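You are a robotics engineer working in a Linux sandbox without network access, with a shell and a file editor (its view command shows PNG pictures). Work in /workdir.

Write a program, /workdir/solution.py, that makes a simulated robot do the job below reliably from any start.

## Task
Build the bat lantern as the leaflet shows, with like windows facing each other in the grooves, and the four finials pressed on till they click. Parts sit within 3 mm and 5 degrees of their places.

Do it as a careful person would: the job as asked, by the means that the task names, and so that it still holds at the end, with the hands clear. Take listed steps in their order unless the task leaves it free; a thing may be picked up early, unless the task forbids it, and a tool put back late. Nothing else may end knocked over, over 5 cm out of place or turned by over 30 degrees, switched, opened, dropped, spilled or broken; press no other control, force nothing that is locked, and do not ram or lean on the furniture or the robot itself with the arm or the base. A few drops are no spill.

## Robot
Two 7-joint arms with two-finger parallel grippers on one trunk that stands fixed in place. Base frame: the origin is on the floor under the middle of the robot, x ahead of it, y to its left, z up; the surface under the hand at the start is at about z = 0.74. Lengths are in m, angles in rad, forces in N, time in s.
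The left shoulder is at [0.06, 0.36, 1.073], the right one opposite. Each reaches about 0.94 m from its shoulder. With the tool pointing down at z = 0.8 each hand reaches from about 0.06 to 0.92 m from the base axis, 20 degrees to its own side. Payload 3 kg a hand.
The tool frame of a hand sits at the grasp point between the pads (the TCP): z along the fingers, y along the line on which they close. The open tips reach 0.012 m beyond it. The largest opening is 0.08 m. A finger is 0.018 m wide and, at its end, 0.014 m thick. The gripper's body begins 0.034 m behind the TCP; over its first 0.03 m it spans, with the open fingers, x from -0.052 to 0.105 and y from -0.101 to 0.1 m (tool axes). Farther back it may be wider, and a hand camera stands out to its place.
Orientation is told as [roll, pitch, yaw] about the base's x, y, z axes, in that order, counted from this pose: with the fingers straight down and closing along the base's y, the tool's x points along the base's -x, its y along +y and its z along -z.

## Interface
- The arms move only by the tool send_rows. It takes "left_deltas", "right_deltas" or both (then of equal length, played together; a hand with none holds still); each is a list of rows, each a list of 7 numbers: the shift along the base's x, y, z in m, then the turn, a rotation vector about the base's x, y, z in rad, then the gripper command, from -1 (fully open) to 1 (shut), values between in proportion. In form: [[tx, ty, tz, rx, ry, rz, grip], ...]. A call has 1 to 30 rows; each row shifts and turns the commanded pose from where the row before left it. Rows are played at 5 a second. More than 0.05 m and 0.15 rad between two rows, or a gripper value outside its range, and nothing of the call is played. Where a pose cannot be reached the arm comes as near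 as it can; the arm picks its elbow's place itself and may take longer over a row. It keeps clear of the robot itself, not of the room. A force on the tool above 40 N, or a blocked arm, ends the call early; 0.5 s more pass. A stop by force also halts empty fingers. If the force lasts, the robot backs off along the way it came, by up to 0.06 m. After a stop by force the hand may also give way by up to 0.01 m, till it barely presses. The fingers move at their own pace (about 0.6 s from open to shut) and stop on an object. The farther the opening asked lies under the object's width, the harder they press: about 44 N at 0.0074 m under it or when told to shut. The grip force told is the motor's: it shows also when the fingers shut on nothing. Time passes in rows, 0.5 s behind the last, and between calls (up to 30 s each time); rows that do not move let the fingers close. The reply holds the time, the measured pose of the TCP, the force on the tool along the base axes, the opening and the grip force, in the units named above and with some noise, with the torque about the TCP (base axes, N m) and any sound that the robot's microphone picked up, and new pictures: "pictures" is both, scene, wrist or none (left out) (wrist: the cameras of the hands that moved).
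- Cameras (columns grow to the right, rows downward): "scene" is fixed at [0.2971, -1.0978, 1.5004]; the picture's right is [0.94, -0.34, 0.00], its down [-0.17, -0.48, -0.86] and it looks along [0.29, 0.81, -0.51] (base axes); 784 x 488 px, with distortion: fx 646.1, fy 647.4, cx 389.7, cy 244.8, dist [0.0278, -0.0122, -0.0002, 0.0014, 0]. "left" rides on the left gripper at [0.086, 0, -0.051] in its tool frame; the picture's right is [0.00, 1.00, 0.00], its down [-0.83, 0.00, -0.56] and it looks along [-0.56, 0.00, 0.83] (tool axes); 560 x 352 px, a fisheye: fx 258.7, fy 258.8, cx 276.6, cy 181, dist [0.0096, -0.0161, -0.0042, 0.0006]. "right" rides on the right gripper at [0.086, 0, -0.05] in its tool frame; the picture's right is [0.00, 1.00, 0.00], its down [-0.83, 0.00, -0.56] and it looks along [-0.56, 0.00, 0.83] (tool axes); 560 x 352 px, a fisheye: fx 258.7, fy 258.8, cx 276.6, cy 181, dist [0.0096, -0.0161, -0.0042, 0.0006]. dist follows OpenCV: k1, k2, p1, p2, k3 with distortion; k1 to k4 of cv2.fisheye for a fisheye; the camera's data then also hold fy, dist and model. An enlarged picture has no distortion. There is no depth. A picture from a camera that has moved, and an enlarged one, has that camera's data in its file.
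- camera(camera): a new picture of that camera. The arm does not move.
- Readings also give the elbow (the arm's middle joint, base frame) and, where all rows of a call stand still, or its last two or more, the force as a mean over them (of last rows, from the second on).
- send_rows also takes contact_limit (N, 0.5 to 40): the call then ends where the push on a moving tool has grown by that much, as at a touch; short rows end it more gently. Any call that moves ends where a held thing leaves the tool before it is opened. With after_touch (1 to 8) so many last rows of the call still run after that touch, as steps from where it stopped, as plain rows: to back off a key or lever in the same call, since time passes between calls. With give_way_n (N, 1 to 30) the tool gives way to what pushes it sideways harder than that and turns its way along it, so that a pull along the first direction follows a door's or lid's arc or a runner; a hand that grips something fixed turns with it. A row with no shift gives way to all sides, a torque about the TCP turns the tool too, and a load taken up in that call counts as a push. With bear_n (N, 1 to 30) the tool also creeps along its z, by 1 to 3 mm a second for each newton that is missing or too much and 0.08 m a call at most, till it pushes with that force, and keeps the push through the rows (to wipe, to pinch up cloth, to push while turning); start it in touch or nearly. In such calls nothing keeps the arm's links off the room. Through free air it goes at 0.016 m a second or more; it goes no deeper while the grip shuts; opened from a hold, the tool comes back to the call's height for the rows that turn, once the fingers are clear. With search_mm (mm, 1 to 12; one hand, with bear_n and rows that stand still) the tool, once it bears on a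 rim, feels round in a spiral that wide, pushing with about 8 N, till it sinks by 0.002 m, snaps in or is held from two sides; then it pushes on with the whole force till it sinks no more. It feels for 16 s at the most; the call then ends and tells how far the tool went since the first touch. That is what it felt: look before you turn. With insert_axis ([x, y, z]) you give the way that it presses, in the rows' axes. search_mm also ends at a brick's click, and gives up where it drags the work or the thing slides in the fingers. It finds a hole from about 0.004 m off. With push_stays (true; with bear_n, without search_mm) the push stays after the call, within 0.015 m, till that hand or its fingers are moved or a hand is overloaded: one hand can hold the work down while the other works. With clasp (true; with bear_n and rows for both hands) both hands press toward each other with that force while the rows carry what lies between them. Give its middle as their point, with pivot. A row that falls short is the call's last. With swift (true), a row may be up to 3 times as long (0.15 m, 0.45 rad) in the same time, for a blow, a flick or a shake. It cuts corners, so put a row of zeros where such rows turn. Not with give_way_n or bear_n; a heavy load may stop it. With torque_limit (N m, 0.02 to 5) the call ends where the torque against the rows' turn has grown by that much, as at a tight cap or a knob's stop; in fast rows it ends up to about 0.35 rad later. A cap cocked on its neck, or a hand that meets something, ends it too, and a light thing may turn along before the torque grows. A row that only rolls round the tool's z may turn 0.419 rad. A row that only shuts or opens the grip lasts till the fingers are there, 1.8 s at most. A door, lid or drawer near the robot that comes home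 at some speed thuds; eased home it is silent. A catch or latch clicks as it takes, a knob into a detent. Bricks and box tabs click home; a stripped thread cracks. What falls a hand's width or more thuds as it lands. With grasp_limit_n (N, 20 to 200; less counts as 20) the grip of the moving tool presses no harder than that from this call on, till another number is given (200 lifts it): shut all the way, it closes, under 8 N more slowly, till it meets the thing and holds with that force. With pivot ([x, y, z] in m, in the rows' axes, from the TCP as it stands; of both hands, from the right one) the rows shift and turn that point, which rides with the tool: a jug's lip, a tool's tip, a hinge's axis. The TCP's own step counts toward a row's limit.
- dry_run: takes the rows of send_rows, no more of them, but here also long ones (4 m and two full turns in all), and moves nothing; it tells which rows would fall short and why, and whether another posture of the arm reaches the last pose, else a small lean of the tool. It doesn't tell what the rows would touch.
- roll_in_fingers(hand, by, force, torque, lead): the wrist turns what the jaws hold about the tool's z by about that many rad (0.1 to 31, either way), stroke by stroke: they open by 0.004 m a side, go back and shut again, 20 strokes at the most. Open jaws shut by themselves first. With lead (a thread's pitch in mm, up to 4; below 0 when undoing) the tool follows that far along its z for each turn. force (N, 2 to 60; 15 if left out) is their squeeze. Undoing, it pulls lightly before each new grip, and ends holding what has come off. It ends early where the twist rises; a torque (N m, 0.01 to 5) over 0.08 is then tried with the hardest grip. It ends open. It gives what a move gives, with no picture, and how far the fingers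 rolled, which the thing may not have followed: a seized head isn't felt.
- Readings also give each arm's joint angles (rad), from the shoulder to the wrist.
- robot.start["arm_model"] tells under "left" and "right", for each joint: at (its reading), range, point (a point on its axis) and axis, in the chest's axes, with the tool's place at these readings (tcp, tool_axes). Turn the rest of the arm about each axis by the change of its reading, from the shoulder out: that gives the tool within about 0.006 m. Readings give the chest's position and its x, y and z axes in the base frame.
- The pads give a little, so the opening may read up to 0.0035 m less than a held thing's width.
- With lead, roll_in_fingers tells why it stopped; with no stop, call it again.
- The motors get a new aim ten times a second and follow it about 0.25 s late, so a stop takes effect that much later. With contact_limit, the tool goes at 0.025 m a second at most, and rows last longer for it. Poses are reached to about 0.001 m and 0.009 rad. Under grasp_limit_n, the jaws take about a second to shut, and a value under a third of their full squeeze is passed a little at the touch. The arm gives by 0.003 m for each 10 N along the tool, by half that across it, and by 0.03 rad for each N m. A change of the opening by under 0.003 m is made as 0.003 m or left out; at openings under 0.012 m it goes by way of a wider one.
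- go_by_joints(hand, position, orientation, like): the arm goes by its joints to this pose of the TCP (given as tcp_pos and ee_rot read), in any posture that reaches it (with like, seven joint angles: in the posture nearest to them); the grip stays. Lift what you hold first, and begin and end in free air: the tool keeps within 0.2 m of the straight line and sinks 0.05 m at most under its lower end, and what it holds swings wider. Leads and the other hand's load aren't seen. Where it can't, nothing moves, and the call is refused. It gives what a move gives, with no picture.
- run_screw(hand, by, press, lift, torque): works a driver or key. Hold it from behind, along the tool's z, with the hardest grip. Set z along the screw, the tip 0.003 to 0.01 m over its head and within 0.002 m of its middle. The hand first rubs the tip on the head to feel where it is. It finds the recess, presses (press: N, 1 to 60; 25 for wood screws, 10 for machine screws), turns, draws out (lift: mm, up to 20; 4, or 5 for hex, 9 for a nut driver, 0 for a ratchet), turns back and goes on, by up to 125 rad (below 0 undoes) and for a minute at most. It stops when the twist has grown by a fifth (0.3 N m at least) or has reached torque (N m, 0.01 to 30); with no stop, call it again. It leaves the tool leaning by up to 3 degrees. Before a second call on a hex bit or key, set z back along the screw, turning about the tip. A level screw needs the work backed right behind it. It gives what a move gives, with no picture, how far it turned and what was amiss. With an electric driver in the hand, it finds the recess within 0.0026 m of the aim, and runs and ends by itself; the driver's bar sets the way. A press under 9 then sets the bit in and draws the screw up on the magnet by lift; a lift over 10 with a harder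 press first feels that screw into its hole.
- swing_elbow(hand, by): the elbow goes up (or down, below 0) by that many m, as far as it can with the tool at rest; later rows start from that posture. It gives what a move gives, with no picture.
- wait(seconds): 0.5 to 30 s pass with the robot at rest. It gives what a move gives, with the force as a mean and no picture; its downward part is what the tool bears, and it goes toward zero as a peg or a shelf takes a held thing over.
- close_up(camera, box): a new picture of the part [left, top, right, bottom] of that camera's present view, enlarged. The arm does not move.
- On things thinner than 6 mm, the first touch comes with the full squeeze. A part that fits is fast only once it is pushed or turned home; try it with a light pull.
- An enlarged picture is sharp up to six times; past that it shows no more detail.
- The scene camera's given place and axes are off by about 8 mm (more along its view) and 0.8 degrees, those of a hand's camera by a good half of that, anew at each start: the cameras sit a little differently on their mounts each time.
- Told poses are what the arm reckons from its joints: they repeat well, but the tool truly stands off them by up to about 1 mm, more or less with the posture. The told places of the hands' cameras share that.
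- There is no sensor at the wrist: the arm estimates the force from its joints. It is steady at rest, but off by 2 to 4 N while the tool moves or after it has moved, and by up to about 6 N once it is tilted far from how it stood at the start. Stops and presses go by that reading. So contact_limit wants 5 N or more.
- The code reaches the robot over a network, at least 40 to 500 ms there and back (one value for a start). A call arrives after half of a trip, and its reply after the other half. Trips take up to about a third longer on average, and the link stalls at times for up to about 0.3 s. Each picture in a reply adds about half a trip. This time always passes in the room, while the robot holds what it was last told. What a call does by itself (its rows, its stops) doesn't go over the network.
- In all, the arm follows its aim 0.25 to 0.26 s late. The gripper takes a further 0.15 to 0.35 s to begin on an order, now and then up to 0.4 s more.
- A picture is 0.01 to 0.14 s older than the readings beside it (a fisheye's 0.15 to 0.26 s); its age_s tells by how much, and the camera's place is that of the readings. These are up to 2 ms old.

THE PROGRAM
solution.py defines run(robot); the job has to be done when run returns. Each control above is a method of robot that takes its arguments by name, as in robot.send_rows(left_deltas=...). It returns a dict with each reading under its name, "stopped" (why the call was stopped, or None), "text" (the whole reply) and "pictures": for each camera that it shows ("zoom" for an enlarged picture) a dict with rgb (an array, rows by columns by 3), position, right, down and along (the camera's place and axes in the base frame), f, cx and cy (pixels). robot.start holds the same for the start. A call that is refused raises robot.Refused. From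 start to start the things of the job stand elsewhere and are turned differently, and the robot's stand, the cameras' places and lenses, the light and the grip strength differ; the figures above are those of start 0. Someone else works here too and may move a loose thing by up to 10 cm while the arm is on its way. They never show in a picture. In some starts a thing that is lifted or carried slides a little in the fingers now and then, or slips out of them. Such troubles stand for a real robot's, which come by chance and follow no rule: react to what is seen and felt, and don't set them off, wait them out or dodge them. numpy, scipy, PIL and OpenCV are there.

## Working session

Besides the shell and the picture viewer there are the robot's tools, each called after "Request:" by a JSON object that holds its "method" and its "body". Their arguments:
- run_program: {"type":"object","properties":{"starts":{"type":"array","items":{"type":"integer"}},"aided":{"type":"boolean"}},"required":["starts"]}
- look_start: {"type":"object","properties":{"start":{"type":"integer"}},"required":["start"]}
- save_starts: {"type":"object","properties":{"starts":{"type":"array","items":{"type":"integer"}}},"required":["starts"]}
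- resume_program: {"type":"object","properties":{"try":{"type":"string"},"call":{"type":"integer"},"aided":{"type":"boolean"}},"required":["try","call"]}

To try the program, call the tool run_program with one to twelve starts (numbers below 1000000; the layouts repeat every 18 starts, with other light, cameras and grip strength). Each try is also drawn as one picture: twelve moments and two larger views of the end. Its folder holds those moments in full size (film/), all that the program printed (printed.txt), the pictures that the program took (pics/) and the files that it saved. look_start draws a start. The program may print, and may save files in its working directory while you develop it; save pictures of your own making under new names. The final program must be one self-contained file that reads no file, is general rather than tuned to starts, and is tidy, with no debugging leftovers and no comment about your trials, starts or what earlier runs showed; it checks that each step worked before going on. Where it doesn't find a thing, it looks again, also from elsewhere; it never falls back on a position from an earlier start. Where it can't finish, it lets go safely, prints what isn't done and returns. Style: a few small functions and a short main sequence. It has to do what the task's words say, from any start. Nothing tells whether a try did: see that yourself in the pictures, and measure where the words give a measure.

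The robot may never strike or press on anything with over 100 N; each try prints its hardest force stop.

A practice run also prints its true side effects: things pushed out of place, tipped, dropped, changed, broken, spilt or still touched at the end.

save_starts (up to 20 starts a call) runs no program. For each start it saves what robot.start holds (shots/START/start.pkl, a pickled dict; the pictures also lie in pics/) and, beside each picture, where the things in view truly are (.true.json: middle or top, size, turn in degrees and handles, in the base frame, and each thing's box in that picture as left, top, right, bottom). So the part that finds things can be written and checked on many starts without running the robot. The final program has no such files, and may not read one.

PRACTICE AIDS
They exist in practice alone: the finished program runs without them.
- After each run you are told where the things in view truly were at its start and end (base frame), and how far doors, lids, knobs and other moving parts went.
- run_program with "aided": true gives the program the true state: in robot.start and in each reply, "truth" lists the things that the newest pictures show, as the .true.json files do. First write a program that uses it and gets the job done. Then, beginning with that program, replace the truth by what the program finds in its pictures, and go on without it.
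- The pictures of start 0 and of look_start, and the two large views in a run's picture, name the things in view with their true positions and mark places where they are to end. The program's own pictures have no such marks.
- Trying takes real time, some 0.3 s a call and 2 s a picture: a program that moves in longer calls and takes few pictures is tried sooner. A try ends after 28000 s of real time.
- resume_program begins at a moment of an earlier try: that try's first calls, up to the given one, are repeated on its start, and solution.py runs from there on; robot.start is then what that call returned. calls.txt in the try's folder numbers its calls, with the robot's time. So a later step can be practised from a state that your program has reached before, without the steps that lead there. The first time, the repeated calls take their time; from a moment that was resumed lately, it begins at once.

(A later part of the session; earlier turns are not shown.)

```bash
cd /workdir && sed -n 1000,1482p solution.py
```

```text
        yaw = np.angle(np.vdot(*[(points - points.mean(0)) @ (1, 1j, 0) for points in (planned, found)]))
        return pose(found.mean(0), Z * yaw) @ pose(-planned.mean(0)) @ part.seat

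    def in_seat(self, part):
        """A part that has missed its seat stands at least 6 mm too high, or further aside than that."""
        if part.place is None or not all(bearer.seated for bearer, _ in part.supports):
            return False
        off = offsets(part.shape, part.place, self.seat_of(part))
        return off[:, 2].max() < 3.5 * MM and norm(off, axis=1).max() < 7 * MM

    def use(self, arm):
        """Takes any other arm aside, to where its camera watches the work."""
        for other in self.working:
            if other is not arm:
                other.travel(other.viewpoint(TABLE_MIDDLE + 0.12 * Z, 0.56, -50, 66), self.things())
        self.working = [arm] if arm else []

    def lookouts(self, near=None):
        """Takes the hands to one lookout after another, first to some that face a given point."""
        middle = TABLE_MIDDLE if self.board is None else self.board[:3, 3]
        arms = sorted(self.arms, key=lambda arm: arm not in self.working)
        sights = [] if near is None else [(arm, near, (0.3, heading, 22)) for arm in arms for heading in (0, -80)]
        sights += [(arm, middle + (x, y * arm.sign, 0), angle) for (x, y), *angle in LOOKOUTS for arm in arms]
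        for arm, target, angle in sights:
            tool = arm.viewpoint(target, *angle)
            if tool is not None and gap(hand(tool, 0), self.things()) > 0.02:
                self.use(arm)
                arm.set_opening(0)
                arm.travel(tool, self.things())
                view = arm.look()
                arm.mat = mat_tint(view, middle[2]) if arm.mat is None else arm.mat
                yield arm, view

    def fit_lantern(self, view, guess, near, far, held=()):
        """The base's pose by a picture of all that is seated, or None if that does not show."""
        whole = joined([(part.shape, inv(self.base.place) @ part.place) for part in self.lantern()])
        place, share = fit_near_or_far(whole, guess, [view], near, far, self.things(*self.lantern()) + list(held))
        return place if share > SURE else None

    def follow_lantern(self, view, spread, held=()):
        """Sets the lantern's place by a picture, if it shows there within some mm of where it was."""
        level = at(*self.base.place[:2, 3] / MM, self.board[2, 3] / MM, yaw_of(self.base.place))
        near, far = ((wide, wide, 0.3, 0.1, 0.1, wide / 2) for wide in (spread, 4 * spread))
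        place = self.fit_lantern(view, level, near, far, held)
        motion = np.eye(4) if place is None else place @ inv(self.base.place)
        for part in self.lantern():
            part.place = motion @ part.place
        return place is not None

    def side_views(self, arm, points):
        """A close-up by the arm that watches, set right by where the lantern shows in it; none if it does not."""
        other = next(other for other in self.arms if other is not arm)
        view = other.look(np.concatenate([points] + [part.corners() for part in self.lantern()]))
        view.screens += hand(arm.tool, arm.opening)
        near, far = (1.5, 1.5, 1.5, 0.05, 0.05, 0.2), (3, 3, 3, 0.05, 0.05, 0.3)
        place = self.fit_lantern(view, self.base.place, near, far, arm.load(arm.tool))
        if place is None:
            return []
        view.camera = self.base.place @ inv(place) @ view.camera
        return [view]

    def lantern_views(self, arm, points):
        """Close-ups of the lantern and the points by both arms. Follows the lantern, if it has moved."""
        view = arm.look(np.concatenate([points] + [part.corners() for part in self.lantern()]))
        shows = self.follow_lantern(view, 2, arm.load(arm.tool))
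        sides = self.side_views(arm, points)
        if not shows and not sides:
            any(self.follow_lantern(wide, 13) for _, wide in self.lookouts())
            raise Trouble("the lantern has moved")
        return [view] + sides

    def refit(self, part, views, near, far, held=()):
        """Sets a part's pose by pictures, if it shows in them."""
        place, share = fit_part(part.shape, part.place, views, near, far, self.things(part) + list(held))
        if share > SURE:
            free = not part.seated and not self.over_base(place[:3, 3])
            part.place = grounded(part.shape, place, views[0], self.floor(place[:3, 3])) if free else place
        return share > SURE

    def recognise(self, arm, kind, guesses):
        """The pose of a part of this kind that a close look shows near one of the guesses, or None."""
        shape, things = kind.shape, self.things()
        around = np.concatenate([moved(guess, shape.corners) for guess in guesses])
        views = [arm.look(around)] + (self.side_views(arm, around) if self.base.seated else [])
        place, share = best_guess(shape, guesses, views, things)
        inside = moved(place, 0.75 * shape.cloud + 0.25 * shape.middle)
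        shown = coloured(views[0], kind, inside[None], arm.mat)[0] & views[0].sees(inside, things)
        taken = any(other.distance(moved(inv(there) @ place, [shape.middle]))[0] < 0 for other, there in things)
        sure = share > SURE + 0.1 and shown.mean() > 0.25 and not taken
        return grounded(shape, place, views[0], self.floor(moved(place, shape.middle))) if sure else None

    def sunk(self, part):
        """Where a part would stop if it sank straight down from where it was last seen."""
        place, floor = part.last_seen, self.floor(part.middle())
        while lowest([(part.shape, place)]) > floor + MM and gap([(part.shape, place)], self.things()) > -MM:
            place = raised(place, -MM)
        return place

    def guesses(self, arm, view, part):
        """Batches of poses that are worth a close look for a missing part."""
        lost = part.last_seen is not None
        if lost and view.sees(moved(place := self.sunk(part), part.shape.corners), []).all():
            yield [place]
        low = [other for other in self.parts if other.shape in (BASE, FRAME) and part.shape is not FRAME]
        for spot in colour_spots(view, part.kind, self.things(*low), TABLE_MIDDLE[2] + 0.008, arm.mat)[:7]:
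            for tumbled in (False, True)[:1 + lost]:
                yield list(rests_at(view, part.kind, spot, self.floor(spot), tumbled))

    def search(self, parts, near=None):
        """Finds parts by their colour and shape, from as many lookouts as it takes."""
        for arm, view in self.lookouts(near):
            for kind in KINDS.values():
                missing = [part for part in parts if part.kind is kind and part.place is None]
                for guesses in self.guesses(arm, view, missing[0]) if missing else []:
                    next(part for part in missing if part.place is None).place = self.recognise(arm, kind, guesses)
                    if missing[-1].place is not None:
                        break
            if all(part.place is not None for part in parts):
                return
        raise Setback("not found: " + ", ".join(part.kind.name for part in parts if part.place is None))

    def find_again(self, part):
        """Searches for a lost part, then measures from two sides how it lies."""
        self.search([part], None if part.last_seen is None else moved(self.sunk(part), part.shape.middle))
        views = [arm.look(part.corners()) for arm, _ in islice(self.lookouts(part.middle()), 2)]
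        if part.shape is FINIAL:
            views.sort(key=lambda view: -view.sees(part.corners(), self.things(part)).sum())
            rests = rests_at(views[0], part.kind, part.middle(), part.corners()[:, 2].min())
            part.place, _ = best_guess(FINIAL, [part.place, *rests], views, self.things(part))
        near, far = (2, 2, 2, 3, 3, 3), (5, 5, 8, 8, 8, 5)
        if not self.refit(part, views, near, far) and not all(self.refit(part, [view], near, near) for view in views):
            part.place = None
            raise Trouble(f"what was found is not the {part.kind.name}")

    def find_board(self, guess):
        """The pose of the mat with its holders."""
        views = [view for _, view in islice(self.lookouts(), 2)]
        others = [thing for thing in self.things() if thing[0] is not BOARD]
        spreads = [(wide, wide, 0.3, 0.05, 0.05, wide / 5) for wide in (5, 20, 50, 50, 50)]
        return best_fit(fit(BOARD, guess, views, spread, others) for spread in spreads)[0]

    def follow_board(self):
        """Looks whether the mat has slid, and with it all that is on it."""
        board = self.find_board(self.board)
        if apart(BOARD, board, self.board) > 4 * MM:
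            for part in self.parts:
                if part.place is not None and self.floor(part.middle()) >= self.board[2, 3]:
                    part.place = board @ inv(self.board) @ part.place
            self.board = board

    def survey(self):
        """Finds the base, sets up the cameras on it, then finds the holders and the loose parts."""
        self.base.place = None
        self.use(None)
        self.search([self.base])
        base = at(*self.base.place[:2, 3] / MM, TABLE_MIDDLE[2] / MM, (yaw_of(self.base.place) + 45) % 90 - 45)
        for arm in self.arms:
            self.use(arm)
            base = arm.calibrate(base, self.things())
        self.base.place = base
        self.board, self.base.seated = self.find_board(base), True
        for part in self.parts:
            if part.holder is not None:
                part.place = self.board @ part.holder
        for shapes in ((CANDLE, ROOF), (FINIAL,)):
            with suppress(Trouble):
                self.search([part for part in self.parts if part.shape in shapes])


# ---------------------------------------------------------------- choosing

SELF_RIGHTING = {CANDLE: (-15, 0, 15), FINIAL: (-15, 0, 15), ROOF: range(-60, 61, 15), POST: (0,), FRAME: (0,)}


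def free_spots(bench, near, things):
    """Three roomy spots, away from the lantern, that both arms reach."""
    spots = moved(bench.board, np.array(list(product((-190, *range(-100, 131, 30)), range(-320, 321, 40), [0]))) * MM)
    spots[:, 2] = [bench.floor(spot) for spot in spots]
    room = np.min([shape.distance(moved(inv(place), spots + 0.01 * Z)) for shape, place in things], axis=0)
    merit = np.minimum(room, 0.07) + np.minimum(norm(spots - bench.base.place[:3, 3], axis=1), 0.18)
    merit -= np.max([norm(spots - arm.pivots[0], axis=1) for arm in bench.arms], axis=0) / 8
    merit -= norm(spots - near, axis=1) / 30
    for _ in range(3):
        spot = spots[merit.argmax()]
        merit -= norm(spots - spot, axis=1) < 0.1
        yield spot


def spare_places(bench, part, things):
    """Goals on free spots: standing, lying (best with the top away from the robot), or a window about to lie down."""
    lying = [spin(Z, heading) @ rest @ spin(Z, roll)
             for rest, heading, roll in product(part.kind.rests[1:], range(0, 360, 90), (0, 180))]
    attitudes = [(attitude, 20 if attitude[0, 2] > 0.5 else 23) for attitude in lying]
    attitudes += [(spin(Z, yaw) @ spin(Y, lean), abs(lean) / 15 + (12 if tilt(part.place) < 30 else 5))
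                  for yaw in range(0, 360, 30) for lean in SELF_RIGHTING.get(part.shape, ())]
    attitudes += [(spin(Z, yaw) @ spin(X, 14) @ spin(Y, roll), 30)
                  for yaw in range(0, 360, 90) for roll in range(0, 360, 45) if part.shape in WINDOWS]
    goals = []
    for spot in free_spots(bench, part.middle(), things):
        visits = sum(norm(tool[:3, 3] - spot) < 0.06 for tool in part.grasps)
        goals += [(resting(part.shape, attitude, spot), cost + 3 * visits, False) for attitude, cost in attitudes]
    return goals


def plan_for(bench, part, seat, things):
    """The easiest way to take a part to its seat, if that is wanted, or to a free spot."""
    yaws = range(0, 360, max(30, 360 // part.kind.turns)) if seat else ()
    seats = [(bench.seat_of(part) @ spin(Z, yaw), 0, True) for yaw in yaws]
    return best_plan(bench.arms, part, seats + spare_places(bench, part, things), things, bench.floor)


def shut_in_later(bench, part):
    """Whether a finial lies where it is easier to get at now than once the lantern stands."""
    if part.shape is not FINIAL or part.place is None or part.tries >= TURN:
        return False
    walls = [other for other in bench.parts if other.shape not in (FINIAL, ROOF)]
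    built = [(wall.shape, bench.base.place @ wall.seat) for wall in walls]
    later = plan_for(bench, part, False, bench.things(part, *walls) + built)
    if later and later.cost < 25:
        return False
    if now := plan_for(bench, part, False, bench.things(part)):
        return later is None or now.cost < later.cost - 2
    return later is None and gap([(FINIAL, part.place)], built) < 0.015


def in_the_way(bench, part):
    """A loose neighbour that keeps the hands off a part, and the plan to set it aside; else None."""
    loose = [other for other in bench.parts if other is not part and not other.seated and other.place is not None]
    loose.sort(key=lambda other: norm(other.middle() - part.middle()))
    for count, other in enumerate(loose[:6], 1):
        if plan_for(bench, part, False, bench.things(part, *loose[:count])):
            plan = plan_for(bench, other, False, bench.things(other))
            return plan and (other, plan)
    return None


def next_part(bench):
    """The part to work on and whether its turn to be seated has come; (None, False) when all are seated."""
    waiting = [part for part in bench.parts if not part.seated]
    alike = [part for part in waiting if part.kind is waiting[0].kind]
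    due = min(alike, key=lambda part: part.tries // TURN, default=None)
    lost = (part for part in waiting if part.place is None and part.last_seen is not None and part.tries < 10)
    early = (part for part in waiting if due.shape not in (BASE, FINIAL, ROOF) and shut_in_later(bench, part))
    part = next(chain(lost, early), due)
    return part, part is due


# ---------------------------------------------------------------- handling

def pick(bench, part, plan):
    """Hovers over a part, looks whether it is still there, and lifts it."""
    arm, grip, expected = plan.arm, plan.grip, part.place
    bench.use(arm)
    arm.set_opening(grip.width + SLACK)
    arm.travel(raised(grasp(part.place @ plan.turn, part.shape, grip), 0.055), bench.things())
    if bench.over_base(part.middle()):
        views = bench.lantern_views(arm, part.corners())
    else:
        views = [arm.look(part.corners())]
        views += bench.side_views(arm, part.corners()) if part.shape in WINDOWS else []
    if not bench.refit(part, views, (3, 3, 0.8, 2, 2, 4), (5, 5, 0.8, 3, 3, 8)):
        part.lose()
        raise Trouble(f"the {part.kind.name} is not where it was seen")
    tool = grasp(part.place @ plan.turn, part.shape, grip, MM)
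    part.grasps.append(arm.tool if tool is None else tool)
    if tool is None or apart(part.shape, part.place, expected) > 6 * MM:
        raise Trouble(f"the {part.kind.name} has moved")
    if arm.settle(raised(tool, 8 * MM), np.zeros(3), 0.8 * MM):
        arm.feel(raised(tool, -4 * MM * by_edges(grip)))
    hold = inv(tool) @ part.place @ plan.turn
    hold[:3, 3] += moved(inv(arm.tool), tool[:3, 3]) * (1, 0, 1)
    part.lose()
    if arm.tool[2, 3] > tool[2, 3] + (8 if by_edges(grip) else 3) * MM:
        raise Trouble(f"the fingers met something beside the {part.kind.name}")
    arm.set_opening(0)
    arm.play([])
    if not grip.width / 2 < arm.opening < grip.width + 1.5 * MM:
        raise Trouble(f"the {part.kind.name} is not between the fingers")
    arm.part, arm.width, arm.hold, arm.snapped = part, arm.opening, hold, False
    arm.play([raised(arm.tool, 0.02)], 5 * MM)


def check_hold(bench, arm, views):
    """Sees how the part sits in the fingers now."""
    far = (5, 0.7, 5, 3, 8, 10) if arm.part.shape is ROOF else (5, 0.7, 5, 1, 8, 1)
    place, _ = fit_near_or_far(arm.part.shape, arm.tool @ arm.hold, views, (1.2, 0.4, 1.2, 0.7, 1.5, 0.7), far,
                               bench.things(), arm.tool)
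    arm.hold = inv(arm.tool) @ place


def aim(bench, arm, turn):
    """Hovers over the seat, looks at the part and at what will bear it. Gives the part's goal."""
    part = arm.part
    bearers = list(dict.fromkeys(bearer for bearer, _ in part.supports if bearer is not bench.base))
    arm.travel(raised(bench.seat_of(part), part.kind.depth + 0.025) @ turn @ inv(arm.hold), bench.things())
    views = bench.lantern_views(arm, moved(arm.tool @ arm.hold, part.shape.corners))
    check_hold(bench, arm, views)
    for bearer in bearers:
        shows = bench.refit(bearer, views, (0.7, 0.7, 0.4, 0.7, 0.7, 1.5), (1.5, 1.5, 1, 2, 2, 2), arm.load(arm.tool))
        if not shows and part.shape in WINDOWS:
            bearer.lose()
            raise Trouble("a post has left its socket")
    return bench.seat_of(part) @ turn


def lower(arm, goal, force):
    """Lowers the held part till it bears with a force. Tells how high over its goal it stops."""
    way = (arm.tool @ arm.hold)[2, 3] - goal[2, 3] + (4 + 0.35 * force) * MM
    arm.play([raised(arm.tool, -way)], MM, contact_limit=force)
    return (arm.tool @ arm.hold)[2, 3] - goal[2, 3]


def push_in(arm, goal):
    """Lowers the held part straight into its seat, feeling for the way in if it lands on the rim."""
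    shape, depth = arm.part.shape, arm.part.kind.depth
    if not arm.settle(raised(goal @ inv(arm.hold), depth + 2.5 * MM), arm.hold[:3, 3], 0.4 * MM):
        return False
    left = lower(arm, goal, 7)
    if left > depth - 2.5 * MM and shape is not FRAME:
        arm.bear(10, search_mm=3)
        left = lower(arm, goal, 7)
    if left > depth - 2.5 * MM:
        return False
    if shape is FINIAL:
        arm.bear(24)
        if not arm.snapped:
            arm.bear(30)
        return True
    return left < 2 * MM or lower(arm, goal, 12) < 2.5 * MM


def slide_in(arm, goal, early, attempt):
    """Tips the held window toward the arm, puts one corner into its groove, then the other, and slides it down."""
    aside, toward = (0, 0.5, -0.5)[attempt % 3], np.sign(moved(inv(goal), arm.pivots[0])[0])
    rim = raised(goal, arm.part.kind.depth)
    tools = [rim @ at(toward * x, aside, z) @ spin(Y, toward * roll) @ inv(arm.hold) for x, z, roll in
             ((-1.5, 4.4, 4), (-1.5, -0.8, 4), (1.2, -0.8, 4), (1.2, -6, 4), (0, -12, 0))]
    if not arm.settle(tools[0], arm.hold[:3, 3], 0.5 * MM) or arm.play(tools[1:], MM, contact_limit=7)["stopped"]:
        return False
    tool = raised(goal @ inv(arm.hold), early)
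    arm.play([raised(tool, 5 * MM)], 4 * MM, contact_limit=10)
    if arm.tool[2, 3] < tool[2, 3] + 8 * MM:
        arm.play([raised(tool, 0 if early else -3 * MM)], MM, contact_limit=8)
    return arm.tool[2, 3] < tool[2, 3] + 5 * MM


def let_go(bench, arm, expected, near, far):
    """Opens the fingers, rises and looks where the part has come to rest."""
    part, arm.part = arm.part, None
    part.place, part.snapped = expected, arm.snapped
    arm.set_opening(arm.width + SLACK)
    arm.play([raised(arm.tool, 0.02), raised(arm.tool, 0.05)], 0.01)
    views = bench.lantern_views(arm, part.corners()) if bench.over_base(part.middle()) else [arm.look(part.corners())]
    if not bench.refit(part, views, near, far) and not part.snapped:
        part.lose()
        raise Trouble(f"the {part.kind.name} did not stay where it was put")


def insert(bench, arm, plan):
    """Sets the held part into its seat, aiming anew each time that it does not go in."""
    part = arm.part
    turn, early = inv(bench.seat_of(part)) @ plan.goal, early_release(plan.grip)
    for attempt in range(6):
        goal = aim(bench, arm, turn)
        if slide_in(arm, goal, early, attempt) if part.shape in WINDOWS else push_in(arm, goal):
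            return let_go(bench, arm, goal @ inv(turn), (1, 1, 1, 1, 1, 2), (2, 2, 4 + early / MM / 3, 3, 3, 3))
        arm.play([raised(arm.tool, goal[2, 3] + part.kind.depth + 0.025 - (arm.tool @ arm.hold)[2, 3])], 5 * MM)
    raise Trouble(f"the {part.kind.name} does not go in")


def put_aside(bench, arm, goal):
    """Sets the held part down on a free spot."""
    shape = arm.part.shape
    arm.travel(raised(goal, 0.03) @ inv(arm.hold), bench.things())
    held = moved(arm.tool @ arm.hold, shape.corners)
    check_hold(bench, arm, [arm.look(held)] + bench.side_views(arm, held))
    tool, floor = goal @ inv(arm.hold), lowest([(shape, goal)])
    tool = raised(tool, floor - lowest(hand(tool, arm.width + SLACK) + arm.load(tool)))
    arm.play([raised(tool, 6 * MM)], 0.01)
    arm.feel(raised(tool, -5 * MM))
    rest = pose(goal[:3, 3], np.cross(goal[:3, 2], Z) * (tilt(goal) < 30)) @ pose(-goal[:3, 3]) @ goal
    let_go(bench, arm, raised(rest, floor - lowest([(shape, rest)])), (3, 3, 0.5, 1, 1, 5), (6, 6, 0.5, 1, 1, 10))


def poke(bench, arm, tool, further):
    """Lowers the shut fingers to a pose and further, or till they touch something."""
    bench.use(arm)
    arm.set_opening(0)
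    arm.travel(raised(tool, 0.04), bench.things())
    arm.settle(raised(tool, 8 * MM), np.zeros(3), 0.8 * MM)
    arm.feel(raised(tool, -further))


def press(bench, finial):
    """Presses a finial that sits on its pin down with a fingertip, in up to three ways, listening for its click."""
    others, floor = bench.things(finial), bench.board[2, 3]
    ways = pokes(bench.arms, [(moved(finial.place, 19 * MM * Z), 0)], range(-30, 31, 15), edge=0)
    for arm, tool in islice((way for way in ways if crowding(*way, 0, others, floor, 0.04) < 4), 3):
        if not finial.snapped:
            arm.snapped = False
            poke(bench, arm, tool, 0)
            arm.bear(30)
            arm.play([raised(arm.tool, 0.05)], 0.01)
            finial.snapped = arm.snapped
    finial.seated = True


def sweep(bench, part):
    """Sweeps a part that cannot be grasped where it lies into the open, with a fingertip."""
    floor = bench.floor(part.middle())
    way = best_sweep(bench.arms, part, bench.things(part), floor)
    if way is None:
        part.lose()
        raise Trouble(f"there is no way to get at the {part.kind.name}")
    arm, tool, shift = way
    on_top = gap(fingers(tool, 0), [(part.shape, part.place)]) < 0
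    part.grasps.append(tool)
    poke(bench, arm, tool, 4 * MM * (on_top or lowest(fingers(tool, 0)) < floor))
    part.place = pose(shift) @ part.place
    part.lose()
    tool = raised(tool, arm.tool[2, 3] - tool[2, 3] - 1.6 * MM * on_top)
    for _ in range(4):
        if not arm.play([pose(shift) @ tool], 2 * MM, contact_limit=5.5)["stopped"]:
            break
    arm.play([pose(-5 * MM * unit(shift)) @ arm.tool, raised(arm.tool, 0.05)], 0.01)
    bench.follow_board()


def carry(bench, part, plan):
    pick(bench, part, plan)
    insert(bench, plan.arm, plan) if plan.seats else put_aside(bench, plan.arm, plan.goal)


def advance(bench, part, due):
    """Takes the next step with a part: finds it, presses it home, moves it, lets its like go first, or frees it."""
    if part is bench.base:
        return bench.survey()
    if part.place is None:
        bench.find_again(part)
    elif part.shape is FINIAL and bench.in_seat(part):
        press(bench, part)
    elif plan := plan_for(bench, part, due, bench.things(part)):
        carry(bench, part, plan)
    elif due and part.tries < TURN and not any(map(bench.over_base, part.corners())):
        part.tries = TURN
    elif obstacle := in_the_way(bench, part):
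        carry(bench, *obstacle)
    else:
        sweep(bench, part)
    if part.snapped if part.shape is FINIAL else bench.in_seat(part):
        part.place, part.seated = bench.seat_of(part), True


def recover(bench):
    """Sets down whatever is held, and lifts the hands clear."""
    for arm in [arm for arm in bench.arms if arm.part or arm in bench.working]:
        with suppress(Trouble, bench.robot.Refused):
            if arm.part:
                held = arm.tool @ arm.hold
                bench.use(arm)
                spot = next(free_spots(bench, held[:3, 3], bench.things()))
                put_aside(bench, arm, resting(arm.part.shape, held, spot))
        if arm.part:
            arm.part.last_seen, arm.part = arm.tool @ arm.hold, None
        arm.set_opening(arm.opening + SLACK)
        arm.play([raised(arm.tool, max(0, 0.96 - arm.tool[2, 3]))], 0.01)


def run(robot):
    bench = Bench(robot)
    part, due = next_part(bench)
    while part and part.tries < MOST_TRIES:
        part.tries += 1
        try:
            advance(bench, part, due)
        except (Trouble, robot.Refused) as trouble:
            print(trouble)
            part.tries += TURN * isinstance(trouble, Setback)
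            recover(bench)
        part, due = next_part(bench)
    bench.use(None)
    missing = [part.kind.name for part in bench.parts if not (part.snapped if part.shape is FINIAL else part.seated)]
    print("Not done: " + ", ".join(missing) if missing else "The lantern is built.")
```

Request:
{"method": "run_program", "body": {"starts": [116,117,118,119,120,121,122,123,124,125,126,127]}}

```text
start 116: the program ran to its end; ended at 961 s after 497 calls; force stops 0; side effects: none; picture: runs/036_start116/film.png
truly, at the start (base frame, m): lantern base middle [0.634, 0.028, 0.754], turned -88.0 degrees; pillar candle middle [0.731, 0.084, 0.775], turned 73.0 degrees; grooved post middle [0.616, 0.262, 0.804], turned -88.0 degrees; bat window middle [0.679, -0.121, 0.791], turned -88.0 degrees; grooved post middle [0.618, 0.192, 0.804], turned -88.0 degrees; bat window middle [0.749, -0.118, 0.791], turned -88.0 degrees; grooved post middle [0.691, 0.265, 0.804], turned -88.0 degrees; star window middle [0.683, -0.231, 0.791], turned -88.0 degrees; grooved post middle [0.693, 0.195, 0.804], turned -88.0 degrees; star window middle [0.753, -0.228, 0.791], turned -88.0 degrees; top frame middle [0.58, -0.124, 0.758], turned -88.0 degrees; lantern roof middle [0.529, -0.263, 0.771], turned 163.0 degrees; finial middle [0.772, 0.277, 0.753], turned -28.0 degrees; finial middle [0.648, 0.149, 0.753], turned -3.0 degrees; finial middle [0.531, -0.049, 0.753], turned -26.0 degrees; finial middle [0.537, 0.307, 0.753], turned 51.0 degrees
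truly, at the end (base frame, m): lantern base middle [0.635, 0.028, 0.754], turned -87.0 degrees; pillar candle middle [0.636, 0.028, 0.785], turned 76.0 degrees; grooved post middle [0.597, -0.014, 0.811], turned -87.0 degrees; grooved post middle [0.677, -0.01, 0.811], turned -87.0 degrees; bat window middle [0.596, 0.026, 0.807], turned -88.0 degrees; grooved post middle [0.594, 0.066, 0.811], turned -87.0 degrees; star window middle [0.633, 0.068, 0.807], turned -177.0 degrees; grooved post middle [0.673, 0.07, 0.811], turned -177.0 degrees; star window middle [0.637, -0.012, 0.807], turned -177.0 degrees; top frame middle [0.635, 0.027, 0.857], turned -87.0 degrees; lantern roof middle [0.636, 0.027, 0.879], turned 93.0 degrees; finial middle [0.594, 0.066, 0.871], turned -9.0 degrees; finial middle [0.677, -0.01, 0.871], turned -20.0 degrees; finial middle [0.673, 0.07, 0.871], turned 98.0 degrees; finial middle [0.597, -0.014, 0.871], turned -6.0 degrees
The lantern is built.

start 117: the program ran to its end; ended at 1945 s after 819 calls; force stops 0; side effects: none; picture: runs/036_start117/film.png
truly, at the start (base frame, m): lantern base middle [0.589, -0.114, 0.754], turned -97.0 degrees; pillar candle middle [0.704, 0.199, 0.775], turned 176.0 degrees; grooved post middle [0.606, 0.121, 0.804], turned -97.0 degrees; bat window middle [0.611, -0.267, 0.791], turned -97.0 degrees; grooved post middle [0.598, 0.051, 0.804], turned -97.0 degrees; bat window middle [0.681, -0.276, 0.791], turned -97.0 degrees; grooved post middle [0.681, 0.112, 0.804], turned -97.0 degrees; star window middle [0.598, -0.377, 0.791], turned -97.0 degrees; grooved post middle [0.673, 0.043, 0.804], turned -97.0 degrees; star window middle [0.668, -0.385,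 0.791], turned -97.0 degrees; top frame middle [0.512, -0.256, 0.758], turned -97.0 degrees; lantern roof middle [0.4, -0.354, 0.769], turned 79.0 degrees; finial middle [0.517, -0.009, 0.753], turned -72.0 degrees; finial middle [0.762, 0.097, 0.753], turned -23.0 degrees; finial middle [0.667, -0.167, 0.753], turned -56.0 degrees; finial middle [0.645, 0.236, 0.753], turned 13.0 degrees
truly, at the end (base frame, m): lantern base middle [0.588, -0.114, 0.754], turned -97.0 degrees; pillar candle middle [0.589, -0.114, 0.785], turned -169.0 degrees; grooved post middle [0.544, -0.148, 0.811], turned -96.0 degrees; bat window middle [0.628, -0.119, 0.807], turned -97.0 degrees; grooved post middle [0.623, -0.158, 0.811], turned -97.0 degrees; bat window middle [0.548, -0.109, 0.807], turned 83.0 degrees; grooved post middle [0.554, -0.069, 0.811], turned -97.0 degrees; star window middle [0.593, -0.074, 0.807], turned 173.0 degrees; grooved post middle [0.633, -0.079, 0.811], turned -6.0 degrees; star window middle [0.583, -0.153, 0.807], turned 173.0 degrees; top frame middle [0.589, -0.113, 0.857], turned 173.0 degrees; lantern roof middle [0.4, -0.354, 0.769], turned 79.0 degrees; finial middle [0.529, -0.07, 0.753], turned -32.0 degrees; finial middle [0.544, -0.148, 0.871], turned 97.0 degrees; finial middle [0.633, -0.079, 0.871], turned 3.0 degrees; finial middle [0.554, -0.069, 0.871], turned -28.0 degrees
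the bat window did not stay where it was put
the bat window slipped out of the fingers
the finial is not between the fingers
there is no way to get at the finial
there is no way to get at the finial
there is no way to get at the finial
there is no way to get at the finial
there is no way to get at the finial
there is no way to get at the finial
there is no way to get at the finial
there is no way to get at the finial
there is no way to get at the finial
there is no way to get at the finial
there is no way to get at the finial
there is no way to get at the finial
there is no way to get at the finial
there is no way to get at the finial
there is no way to get at the finial
there is no way to get at the finial
there is no way to get at the finial
Not done: finial, roof

start 118: the program ran to its end; ended at 1137 s after 526 calls; force stops 0; side effects: none; picture: runs/036_start118/film.png
truly, at the start (base frame, m): lantern base middle [0.66, -0.03, 0.754], turned -90.0 degrees; pillar candle middle [0.767, -0.003, 0.775], turned -21.0 degrees; grooved post middle [0.65, 0.205, 0.804], turned -90.0 degrees; bat window middle [0.699, -0.18, 0.791], turned -90.0 degrees; grooved post middle [0.65, 0.135, 0.804], turned -90.0 degrees; bat window middle [0.77, -0.18, 0.791], turned -90.0 degrees; grooved post middle [0.725, 0.205, 0.804], turned -90.0 degrees; star window middle [0.699, -0.29, 0.791], turned -90.0 degrees; grooved post middle [0.725, 0.135, 0.804], turned -90.0 degrees; star window middle [0.77, -0.29, 0.791], turned -90.0 degrees; top frame middle [0.6, -0.18, 0.758], turned -90.0 degrees; lantern roof middle [0.556, -0.307, 0.771], turned 160.0 degrees; finial middle [0.504, 0.181, 0.747], turned 127.0 degrees; finial middle [0.668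, 0.081, 0.753], turned 33.0 degrees; finial middle [0.762, 0.188, 0.753], turned -34.0 degrees; finial middle [0.579, -0.077, 0.753], turned 44.0 degrees
truly, at the end (base frame, m): lantern base middle [0.66, -0.029, 0.754], turned -89.0 degrees; pillar candle middle [0.66, -0.028, 0.785], turned -8.0 degrees; grooved post middle [0.621, -0.069, 0.811], turned -90.0 degrees; bat window middle [0.7, -0.028, 0.807], turned -90.0 degrees; grooved post middle [0.701, -0.069, 0.811], turned -90.0 degrees; bat window middle [0.62, -0.029, 0.807], turned -90.0 degrees; grooved post middle [0.62, 0.011, 0.811], turned -89.0 degrees; star window middle [0.66, 0.011, 0.807], turned -180.0 degrees; grooved post middle [0.7, 0.012, 0.811], turned -180.0 degrees; star window middle [0.661, -0.069, 0.807], turned -180.0 degrees; top frame middle [0.66, -0.029, 0.857], turned -89.0 degrees; lantern roof middle [0.66, -0.029, 0.879], turned 91.0 degrees; finial middle [0.621, -0.069, 0.871], turned 144.0 degrees; finial middle [0.7, 0.012, 0.871], turned -102.0 degrees; finial middle [0.62, 0.011, 0.871], turned 15.0 degrees; finial middle [0.685, -0.07, 0.867], turned 87.0 degrees
Not done: finial

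start 119: the program ran to its end; ended at 1102 s after 539 calls; force stops 0; side effects: none; picture: runs/036_start119/film.png
truly, at the start (base frame, m): lantern base middle [0.731, -0.053, 0.754], turned -93.0 degrees; pillar candle middle [0.611, 0.089, 0.775], turned -84.0 degrees; grooved post middle [0.734, 0.183, 0.804], turned -93.0 degrees; bat window middle [0.762, -0.205, 0.791], turned -93.0 degrees; grooved post middle [0.73, 0.113, 0.804], turned -93.0 degrees; bat window middle [0.832, -0.208, 0.791], turned -93.0 degrees; grooved post middle [0.809, 0.178, 0.804], turned -93.0 degrees; star window middle [0.756, -0.314, 0.791], turned -93.0 degrees; grooved post middle [0.805, 0.109, 0.804], turned -93.0 degrees; star window middle [0.826, -0.318, 0.791], turned -93.0 degrees; top frame middle [0.663, -0.199, 0.758], turned -93.0 degrees; lantern roof middle [0.724, -0.43, 0.77], turned 42.0 degrees; finial middle [0.772, 0.026, 0.753], turned -34.0 degrees; finial middle [0.831, 0.285, 0.753], turned 1.0 degrees; finial middle [0.833, -0.01, 0.753], turned -69.0 degrees; finial middle [0.681, 0.233, 0.753], turned -63.0 degrees
truly, at the end (base frame, m): lantern base middle [0.735, -0.057, 0.754], turned -96.0 degrees; pillar candle middle [0.735, -0.057, 0.785], turned -100.0 degrees; grooved post middle [0.691, -0.093, 0.811], turned -96.0 degrees; bat window middle [0.775, -0.062, 0.807], turned -96.0 degrees; grooved post middle [0.771, -0.101, 0.811], turned -96.0 degrees; bat window middle [0.695, -0.054, 0.807], turned -96.0 degrees; grooved post middle [0.699, -0.014, 0.811], turned -95.0 degrees; star window middle [0.74, -0.017, 0.807], turned 174.0 degrees; grooved post middle [0.779, -0.022, 0.811], turned -96.0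 degrees; star window middle [0.731, -0.097, 0.807], turned 174.0 degrees; top frame middle [0.735, -0.058, 0.857], turned -96.0 degrees; lantern roof middle [0.736, -0.058, 0.88], turned -6.0 degrees; finial middle [0.771, -0.101, 0.871], turned 101.0 degrees; finial middle [0.691, -0.093, 0.871], turned 153.0 degrees; finial middle [0.779, -0.022, 0.871], turned 107.0 degrees; finial middle [0.699, -0.014, 0.871], turned -149.0 degrees
the finial is not where it was seen
The lantern is built.

start 120: the program ran to its end; ended at 1079 s after 546 calls; force stops 0; side effects: none; picture: runs/036_start120/film.png
truly, at the start (base frame, m): lantern base middle [0.671, -0.012, 0.754], turned -90.0 degrees; pillar candle middle [0.57, 0.145, 0.775], turned -144.0 degrees; grooved post middle [0.659, 0.222, 0.804], turned -90.0 degrees; bat window middle [0.71, -0.162, 0.791], turned -90.0 degrees; grooved post middle [0.66, 0.152, 0.804], turned -90.0 degrees; bat window middle [0.781, -0.162, 0.791], turned -90.0 degrees; grooved post middle [0.734, 0.223, 0.804], turned -90.0 degrees; star window middle [0.711, -0.272, 0.791], turned -90.0 degrees; grooved post middle [0.735, 0.153, 0.804], turned -90.0 degrees; star window middle [0.781, -0.272, 0.791], turned -90.0 degrees; top frame middle [0.611, -0.163, 0.758], turned -90.0 degrees; lantern roof middle [0.616, -0.377, 0.771], turned -139.0 degrees; finial middle [0.77, 0.03, 0.753], turned -56.0 degrees; finial middle [0.64, 0.277, 0.753], turned -42.0 degrees; finial middle [0.801, 0.092, 0.753], turned -41.0 degrees; finial middle [0.731, 0.07, 0.753], turned -53.0 degrees
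truly, at the end (base frame, m): lantern base middle [0.673, -0.013, 0.754], turned -89.0 degrees; pillar candle middle [0.673, -0.013, 0.785], turned -154.0 degrees; grooved post middle [0.633, -0.053, 0.811], turned -89.0 degrees; bat window middle [0.713, -0.012, 0.807], turned -89.0 degrees; grooved post middle [0.713, -0.052, 0.811], turned -89.0 degrees; bat window middle [0.632, -0.014, 0.807], turned -89.0 degrees; grooved post middle [0.632, 0.027, 0.811], turned -89.0 degrees; star window middle [0.672, 0.027, 0.807], turned -179.0 degrees; grooved post middle [0.712, 0.028, 0.811], turned -179.0 degrees; star window middle [0.673, -0.053, 0.807], turned -179.0 degrees; top frame middle [0.672, -0.013, 0.857], turned -90.0 degrees; lantern roof middle [0.673, -0.013, 0.879], turned -180.0 degrees; finial middle [0.712, 0.028, 0.871], turned -15.0 degrees; finial middle [0.632, 0.027, 0.871], turned 105.0 degrees; finial middle [0.713, -0.053, 0.871], turned -174.0 degrees; finial middle [0.633, -0.053, 0.871], turned 23.0 degrees
the finial is not where it was seen
The lantern is built.

start 121: the program ran to its end; ended at 1088 s after 490 calls; force stops 0; side effects: none; picture: runs/036_start121/film.png
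truly, at the start (base frame, m): lantern base middle [0.708, -0.058, 0.754], turned -90.0 degrees; pillar candle middle [0.822, -0.048, 0.775], turned 131.0 degrees; grooved post middle [0.697, 0.177, 0.804], turned -90.0 degrees; bat window middle [0.748, -0.208, 0.791], turned -90.0 degrees; grooved post middle [0.698, 0.107, 0.804], turned -90.0 degrees; bat window middle [0.818, -0.208, 0.791], turned -90.0 degrees; grooved post middle [0.772, 0.177, 0.804], turned -90.0 degrees; star window middle [0.749, -0.318, 0.791], turned -90.0 degrees; grooved post middle [0.773, 0.107, 0.804], turned -90.0 degrees; star window middle [0.819, -0.318, 0.791], turned -90.0 degrees; top frame middle [0.649, -0.208, 0.758], turned -90.0 degrees; lantern roof middle [0.702, -0.33, 0.771], turned 92.0 degrees; finial middle [0.6, 0.224, 0.753], turned 52.0 degrees; finial middle [0.809, 0.013, 0.753], turned 29.0 degrees; finial middle [0.727, 0.282, 0.753], turned 51.0 degrees; finial middle [0.823, 0.216, 0.753], turned -37.0 degrees
truly, at the end (base frame, m): lantern base middle [0.709, -0.058, 0.754], turned -89.0 degrees; pillar candle middle [0.709, -0.058, 0.785], turned 137.0 degrees; grooved post middle [0.67, -0.098, 0.811], turned -90.0 degrees; bat window middle [0.749, -0.057, 0.807], turned -90.0 degrees; grooved post middle [0.749, -0.098, 0.811], turned -89.0 degrees; bat window middle [0.669, -0.058, 0.807], turned -90.0 degrees; grooved post middle [0.669, -0.018, 0.811], turned -90.0 degrees; star window middle [0.709, -0.018, 0.807], turned -179.0 degrees; grooved post middle [0.749, -0.018, 0.811], turned -89.0 degrees; star window middle [0.709, -0.098, 0.807], turned -180.0 degrees; top frame middle [0.709, -0.058, 0.857], turned -89.0 degrees; lantern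 roof middle [0.709, -0.058, 0.879], turned 91.0 degrees; finial middle [0.67, -0.098, 0.871], turned 75.0 degrees; finial middle [0.669, -0.018, 0.871], turned -46.0 degrees; finial middle [0.749, -0.098, 0.871], turned 80.0 degrees; finial middle [0.749, -0.018, 0.871], turned -20.0 degrees
the finial is not where it was seen
The lantern is built.

start 122: the program ran to its end; ended at 1069 s after 531 calls; force stops 0; side effects: none; picture: runs/036_start122/film.png
truly, at the start (base frame, m): lantern base middle [0.645, -0.008, 0.754], turned -90.0 degrees; pillar candle middle [0.522, 0.317, 0.775], turned 59.0 degrees; grooved post middle [0.635, 0.227, 0.804], turned -90.0 degrees; bat window middle [0.683, -0.158, 0.791], turned -90.0 degrees; grooved post middle [0.635, 0.157, 0.804], turned -90.0 degrees; bat window middle [0.754, -0.158, 0.791], turned -90.0 degrees; grooved post middle [0.71, 0.227, 0.804], turned -90.0 degrees; star window middle [0.683, -0.268, 0.791], turned -90.0 degrees; grooved post middle [0.71, 0.157, 0.804], turned -90.0 degrees; star window middle [0.754, -0.268, 0.791], turned -90.0 degrees; top frame middle [0.584, -0.158, 0.758], turned -90.0 degrees; lantern roof middle [0.54, -0.285, 0.771], turned -125.0 degrees; finial middle [0.737, 0.191, 0.753], turned 60.0 degrees; finial middle [0.71, 0.088, 0.753], turned 1.0 degrees; finial middle [0.711, 0.322, 0.753], turned -23.0 degrees; finial middle [0.64, 0.098, 0.753], turned -38.0 degrees
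truly, at the end (base frame, m): lantern base middle [0.644, -0.008, 0.754], turned -90.0 degrees; pillar candle middle [0.645, -0.008, 0.785], turned 52.0 degrees; grooved post middle [0.604, -0.048, 0.811], turned -89.0 degrees; bat window middle [0.684, -0.008, 0.807], turned -90.0 degrees; grooved post middle [0.684, -0.048, 0.811], turned -90.0 degrees; bat window middle [0.604, -0.008, 0.807], turned -90.0 degrees; grooved post middle [0.604, 0.032, 0.811], turned -92.0 degrees; star window middle [0.644, 0.032, 0.807], turned -180.0 degrees; grooved post middle [0.684, 0.032, 0.811], turned 180.0 degrees; star window middle [0.644, -0.048, 0.807], turned 180.0 degrees; top frame middle [0.644, -0.008, 0.857], turned -90.0 degrees; lantern roof middle [0.645, -0.008, 0.879], turned 180.0 degrees; finial middle [0.604, -0.048, 0.871], turned 11.0 degrees; finial middle [0.684, 0.032, 0.871], turned -32.0 degrees; finial middle [0.604, 0.032, 0.871], turned 57.0 degrees; finial middle [0.684, -0.048, 0.871], turned -108.0 degrees
the finial slipped out of the fingers
the post slipped out of the fingers
The lantern is built.

start 123: the program ran to its end; ended at 979 s after 510 calls; force stops 0; side effects: none; picture: runs/036_start123/film.png
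truly, at the start (base frame, m): lantern base middle [0.712, -0.013, 0.754], turned -89.0 degrees; pillar candle middle [0.743, 0.275, 0.775], turned -67.0 degrees; grooved post middle [0.699, 0.222, 0.804], turned -89.0 degrees; bat window middle [0.753, -0.162, 0.791], turned -89.0 degrees; grooved post middle [0.7, 0.152, 0.804], turned -89.0 degrees; bat window middle [0.824, -0.161, 0.791], turned -89.0 degrees; grooved post middle [0.774, 0.223, 0.804], turned -89.0 degrees; star window middle [0.755, -0.272, 0.791], turned -89.0 degrees; grooved post middle [0.775, 0.153, 0.804], turned -89.0 degrees; star window middle [0.825, -0.271, 0.791], turned -89.0 degrees; top frame middle [0.654, -0.164, 0.758], turned -89.0 degrees; lantern roof middle [0.589, -0.334, 0.771], turned -104.0 degrees; finial middle [0.831, 0.175, 0.753], turned 57.0 degrees; finial middle [0.577, 0.318, 0.753], turned 8.0 degrees; finial middle [0.623, 0.255, 0.753], turned -18.0 degrees; finial middle [0.628, 0.299, 0.753], turned 43.0 degrees
truly, at the end (base frame, m): lantern base middle [0.713, -0.014, 0.754], turned -89.0 degrees; pillar candle middle [0.714, -0.014, 0.785], turned -9.0 degrees; grooved post middle [0.674, -0.055, 0.811], turned -89.0 degrees; bat window middle [0.753, -0.013, 0.807], turned -88.0 degrees; grooved post middle [0.754, -0.053, 0.811], turned -89.0 degrees; bat window middle [0.673, -0.015, 0.807], turned -89.0 degrees; grooved post middle [0.672, 0.025, 0.811], turned -88.0 degrees; star window middle [0.712, 0.026, 0.807], turned -178.0 degrees; grooved post middle [0.752, 0.027, 0.811], turned -179.0 degrees; star window middle [0.714, -0.054, 0.807], turned -179.0 degrees; top frame middle [0.713, -0.013, 0.857], turned -89.0 degrees; lantern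 roof middle [0.713, -0.013, 0.879], turned -88.0 degrees; finial middle [0.754, -0.053, 0.871], turned -124.0 degrees; finial middle [0.752, 0.027, 0.871], turned 81.0 degrees; finial middle [0.674, -0.055, 0.871], turned 75.0 degrees; finial middle [0.672, 0.025, 0.871], turned 20.0 degrees
the candle slipped out of the fingers
the finial is not where it was seen
The lantern is built.

start 124: the program ran to its end; ended at 987 s after 514 calls; force stops 0; side effects: none; picture: runs/036_start124/film.png
truly, at the start (base frame, m): lantern base middle [0.66, -0.13, 0.754], turned -90.0 degrees; pillar candle middle [0.477, -0.064, 0.755], turned 89.0 degrees; grooved post middle [0.65, 0.105, 0.804], turned -90.0 degrees; bat window middle [0.699, -0.28, 0.791], turned -90.0 degrees; grooved post middle [0.65, 0.035, 0.804], turned -90.0 degrees; bat window middle [0.769, -0.28, 0.791], turned -90.0 degrees; grooved post middle [0.725, 0.105, 0.804], turned -90.0 degrees; star window middle [0.699, -0.39, 0.791], turned -90.0 degrees; grooved post middle [0.725, 0.035, 0.804], turned -90.0 degrees; star window middle [0.769, -0.39, 0.791], turned -90.0 degrees; top frame middle [0.6, -0.28, 0.758], turned -90.0 degrees; lantern roof middle [0.627, -0.447, 0.771], turned -127.0 degrees; finial middle [0.805, -0.045, 0.753], turned 52.0 degrees; finial middle [0.727, -0.038, 0.753], turned 19.0 degrees; finial middle [0.665, 0.221, 0.753], turned -85.0 degrees; finial middle [0.538, -0.174, 0.753], turned 21.0 degrees
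truly, at the end (base frame, m): lantern base middle [0.661, -0.131, 0.754], turned -90.0 degrees; pillar candle middle [0.661, -0.13, 0.785], turned -168.0 degrees; grooved post middle [0.62, -0.171, 0.811], turned -90.0 degrees; bat window middle [0.7, -0.131, 0.807], turned -90.0 degrees; grooved post middle [0.7, -0.171, 0.811], turned -89.0 degrees; bat window middle [0.62, -0.131, 0.807], turned -91.0 degrees; grooved post middle [0.621, -0.091, 0.811], turned -90.0 degrees; star window middle [0.661, -0.091, 0.807], turned 180.0 degrees; grooved post middle [0.701, -0.091, 0.811], turned -1.0 degrees; star window middle [0.66, -0.171, 0.807], turned 180.0 degrees; top frame middle [0.661, -0.131, 0.857], turned -90.0 degrees; lantern roof middle [0.661, -0.131, 0.879], turned 180.0 degrees; finial middle [0.7, -0.171, 0.871], turned 68.0 degrees; finial middle [0.62, -0.171, 0.871], turned 103.0 degrees; finial middle [0.621, -0.091, 0.871], turned 7.0 degrees; finial middle [0.701, -0.091, 0.871], turned -46.0 degrees
the finial is not where it was seen
The lantern is built.

start 125: the program ran to its end; ended at 982 s after 498 calls; force stops 0; side effects: none; picture: runs/036_start125/film.png
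truly, at the start (base frame, m): lantern base middle [0.66, -0.011, 0.754], turned -92.0 degrees; pillar candle middle [0.782, -0.086, 0.775], turned -68.0 degrees; grooved post middle [0.656, 0.224, 0.804], turned -92.0 degrees; bat window middle [0.695, -0.162, 0.791], turned -92.0 degrees; grooved post middle [0.655, 0.154, 0.804], turned -92.0 degrees; bat window middle [0.765, -0.164, 0.791], turned -92.0 degrees; grooved post middle [0.731, 0.222, 0.804], turned -92.0 degrees; star window middle [0.692, -0.272, 0.791], turned -92.0 degrees; grooved post middle [0.73, 0.152, 0.804], turned -92.0 degrees; star window middle [0.762, -0.274, 0.791], turned -92.0 degrees; top frame middle [0.596, -0.16, 0.758], turned -92.0 degrees; lantern roof middle [0.523, -0.342, 0.771], turned 142.0 degrees; finial middle [0.686, 0.144, 0.753], turned -15.0 degrees; finial middle [0.515, 0.204, 0.747], turned 97.0 degrees; finial middle [0.791, 0.047, 0.753], turned -84.0 degrees; finial middle [0.567, 0.036, 0.753], turned 45.0 degrees
truly, at the end (base frame, m): lantern base middle [0.66, -0.011, 0.754], turned -92.0 degrees; pillar candle middle [0.66, -0.01, 0.785], turned 105.0 degrees; grooved post middle [0.619, -0.049, 0.811], turned -90.0 degrees; bat window middle [0.7, -0.012, 0.807], turned -92.0 degrees; grooved post middle [0.699, -0.052, 0.811], turned -92.0 degrees; bat window middle [0.62, -0.009, 0.807], turned -92.0 degrees; grooved post middle [0.621, 0.031, 0.811], turned -92.0 degrees; star window middle [0.661, 0.03, 0.807], turned 178.0 degrees; grooved post middle [0.701, 0.028, 0.811], turned 178.0 degrees; star window middle [0.659, -0.05, 0.807], turned 178.0 degrees; top frame middle [0.66, -0.01, 0.857], turned -92.0 degrees; lantern roof middle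 [0.659, -0.01, 0.879], turned 88.0 degrees; finial middle [0.699, -0.052, 0.871], turned 14.0 degrees; finial middle [0.621, 0.031, 0.871], turned 78.0 degrees; finial middle [0.619, -0.049, 0.871], turned 26.0 degrees; finial middle [0.701, 0.028, 0.871], turned -124.0 degrees
The lantern is built.

start 126: the program ran to its end; ended at 992 s after 513 calls; force stops 0; side effects: none; picture: runs/036_start126/film.png
truly, at the start (base frame, m): lantern base middle [0.66, -0.03, 0.754], turned -90.0 degrees; pillar candle middle [0.524, 0.041, 0.775], turned -53.0 degrees; grooved post middle [0.65, 0.205, 0.804], turned -90.0 degrees; bat window middle [0.7, -0.18, 0.791], turned -90.0 degrees; grooved post middle [0.65, 0.135, 0.804], turned -90.0 degrees; bat window middle [0.77, -0.18, 0.791], turned -90.0 degrees; grooved post middle [0.725, 0.205, 0.804], turned -90.0 degrees; star window middle [0.7, -0.29, 0.791], turned -90.0 degrees; grooved post middle [0.725, 0.135, 0.804], turned -90.0 degrees; star window middle [0.77, -0.29, 0.791], turned -90.0 degrees; top frame middle [0.6, -0.18, 0.758], turned -90.0 degrees; lantern roof middle [0.735, -0.401, 0.77], turned -38.0 degrees; finial middle [0.736, 0.24, 0.753], turned 7.0 degrees; finial middle [0.78, 0.047, 0.753], turned -26.0 degrees; finial middle [0.758, 0.131, 0.753], turned -10.0 degrees; finial middle [0.614, 0.181, 0.753], turned -15.0 degrees
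truly, at the end (base frame, m): lantern base middle [0.662, -0.029, 0.754], turned -90.0 degrees; pillar candle middle [0.662, -0.029, 0.785], turned -60.0 degrees; grooved post middle [0.622, -0.069, 0.811], turned -90.0 degrees; bat window middle [0.701, -0.029, 0.807], turned -90.0 degrees; grooved post middle [0.702, -0.069, 0.811], turned -89.0 degrees; bat window middle [0.621, -0.03, 0.807], turned -90.0 degrees; grooved post middle [0.622, 0.011, 0.811], turned -90.0 degrees; star window middle [0.662, 0.011, 0.807], turned -180.0 degrees; grooved post middle [0.702, 0.011, 0.811], turned -180.0 degrees; star window middle [0.662, -0.069, 0.807], turned -180.0 degrees; top frame middle [0.662, -0.029, 0.857], turned -90.0 degrees; lantern roof middle [0.662, -0.029, 0.879], turned -90.0 degrees; finial middle [0.622, 0.011, 0.871], turned 12.0 degrees; finial middle [0.702, 0.011, 0.872], turned 80.0 degrees; finial middle [0.622, -0.069, 0.871], turned -16.0 degrees; finial middle [0.702, -0.069, 0.871], turned 88.0 degrees
The lantern is built.

start 127: the program ran to its end; ended at 1299 s after 553 calls; force stops 0; side effects: none; picture: runs/036_start127/film.png
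truly, at the start (base frame, m): lantern base middle [0.66, -0.08, 0.754], turned -90.0 degrees; pillar candle middle [0.683, 0.043, 0.775], turned 108.0 degrees; grooved post middle [0.65, 0.155, 0.804], turned -90.0 degrees; bat window middle [0.699, -0.23, 0.791], turned -90.0 degrees; grooved post middle [0.65, 0.085, 0.804], turned -90.0 degrees; bat window middle [0.769, -0.23, 0.791], turned -90.0 degrees; grooved post middle [0.725, 0.155, 0.804], turned -90.0 degrees; star window middle [0.699, -0.34, 0.791], turned -90.0 degrees; grooved post middle [0.725, 0.085, 0.804], turned -90.0 degrees; star window middle [0.769, -0.34, 0.791], turned -90.0 degrees; top frame middle [0.6, -0.23, 0.758], turned -90.0 degrees; lantern roof middle [0.526, -0.382, 0.771], turned -5.0 degrees; finial middle [0.705, 0.24, 0.753], turned 38.0 degrees; finial middle [0.648, 0.221, 0.753], turned -49.0 degrees; finial middle [0.505, -0.094, 0.747], turned 125.0 degrees; finial middle [0.776, -0.122, 0.753], turned -59.0 degrees
truly, at the end (base frame, m): lantern base middle [0.661, -0.08, 0.754], turned -90.0 degrees; pillar candle middle [0.661, -0.079, 0.785], turned 27.0 degrees; grooved post middle [0.621, -0.12, 0.811], turned -90.0 degrees; bat window middle [0.701, -0.08, 0.807], turned -90.0 degrees; grooved post middle [0.701, -0.12, 0.811], turned -91.0 degrees; bat window middle [0.621, -0.079, 0.807], turned -90.0 degrees; grooved post middle [0.621, -0.04, 0.811], turned -91.0 degrees; star window middle [0.661, -0.04, 0.807], turned 180.0 degrees; grooved post middle [0.701, -0.04, 0.811], turned -180.0 degrees; star window middle [0.661, -0.12, 0.807], turned 180.0 degrees; top frame middle [0.661, -0.08, 0.857], turned -90.0 degrees; lantern roof middle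 [0.662, -0.08, 0.879], turned 0.0 degrees; finial middle [0.621, -0.12, 0.871], turned 68.0 degrees; finial middle [0.621, -0.04, 0.871], turned 52.0 degrees; finial middle [0.701, -0.12, 0.871], turned -132.0 degrees; finial middle [0.701, -0.04, 0.871], turned 13.0 degrees
the fingers met something beside the finial
the fingers met something beside the finial
The lantern is built.
```

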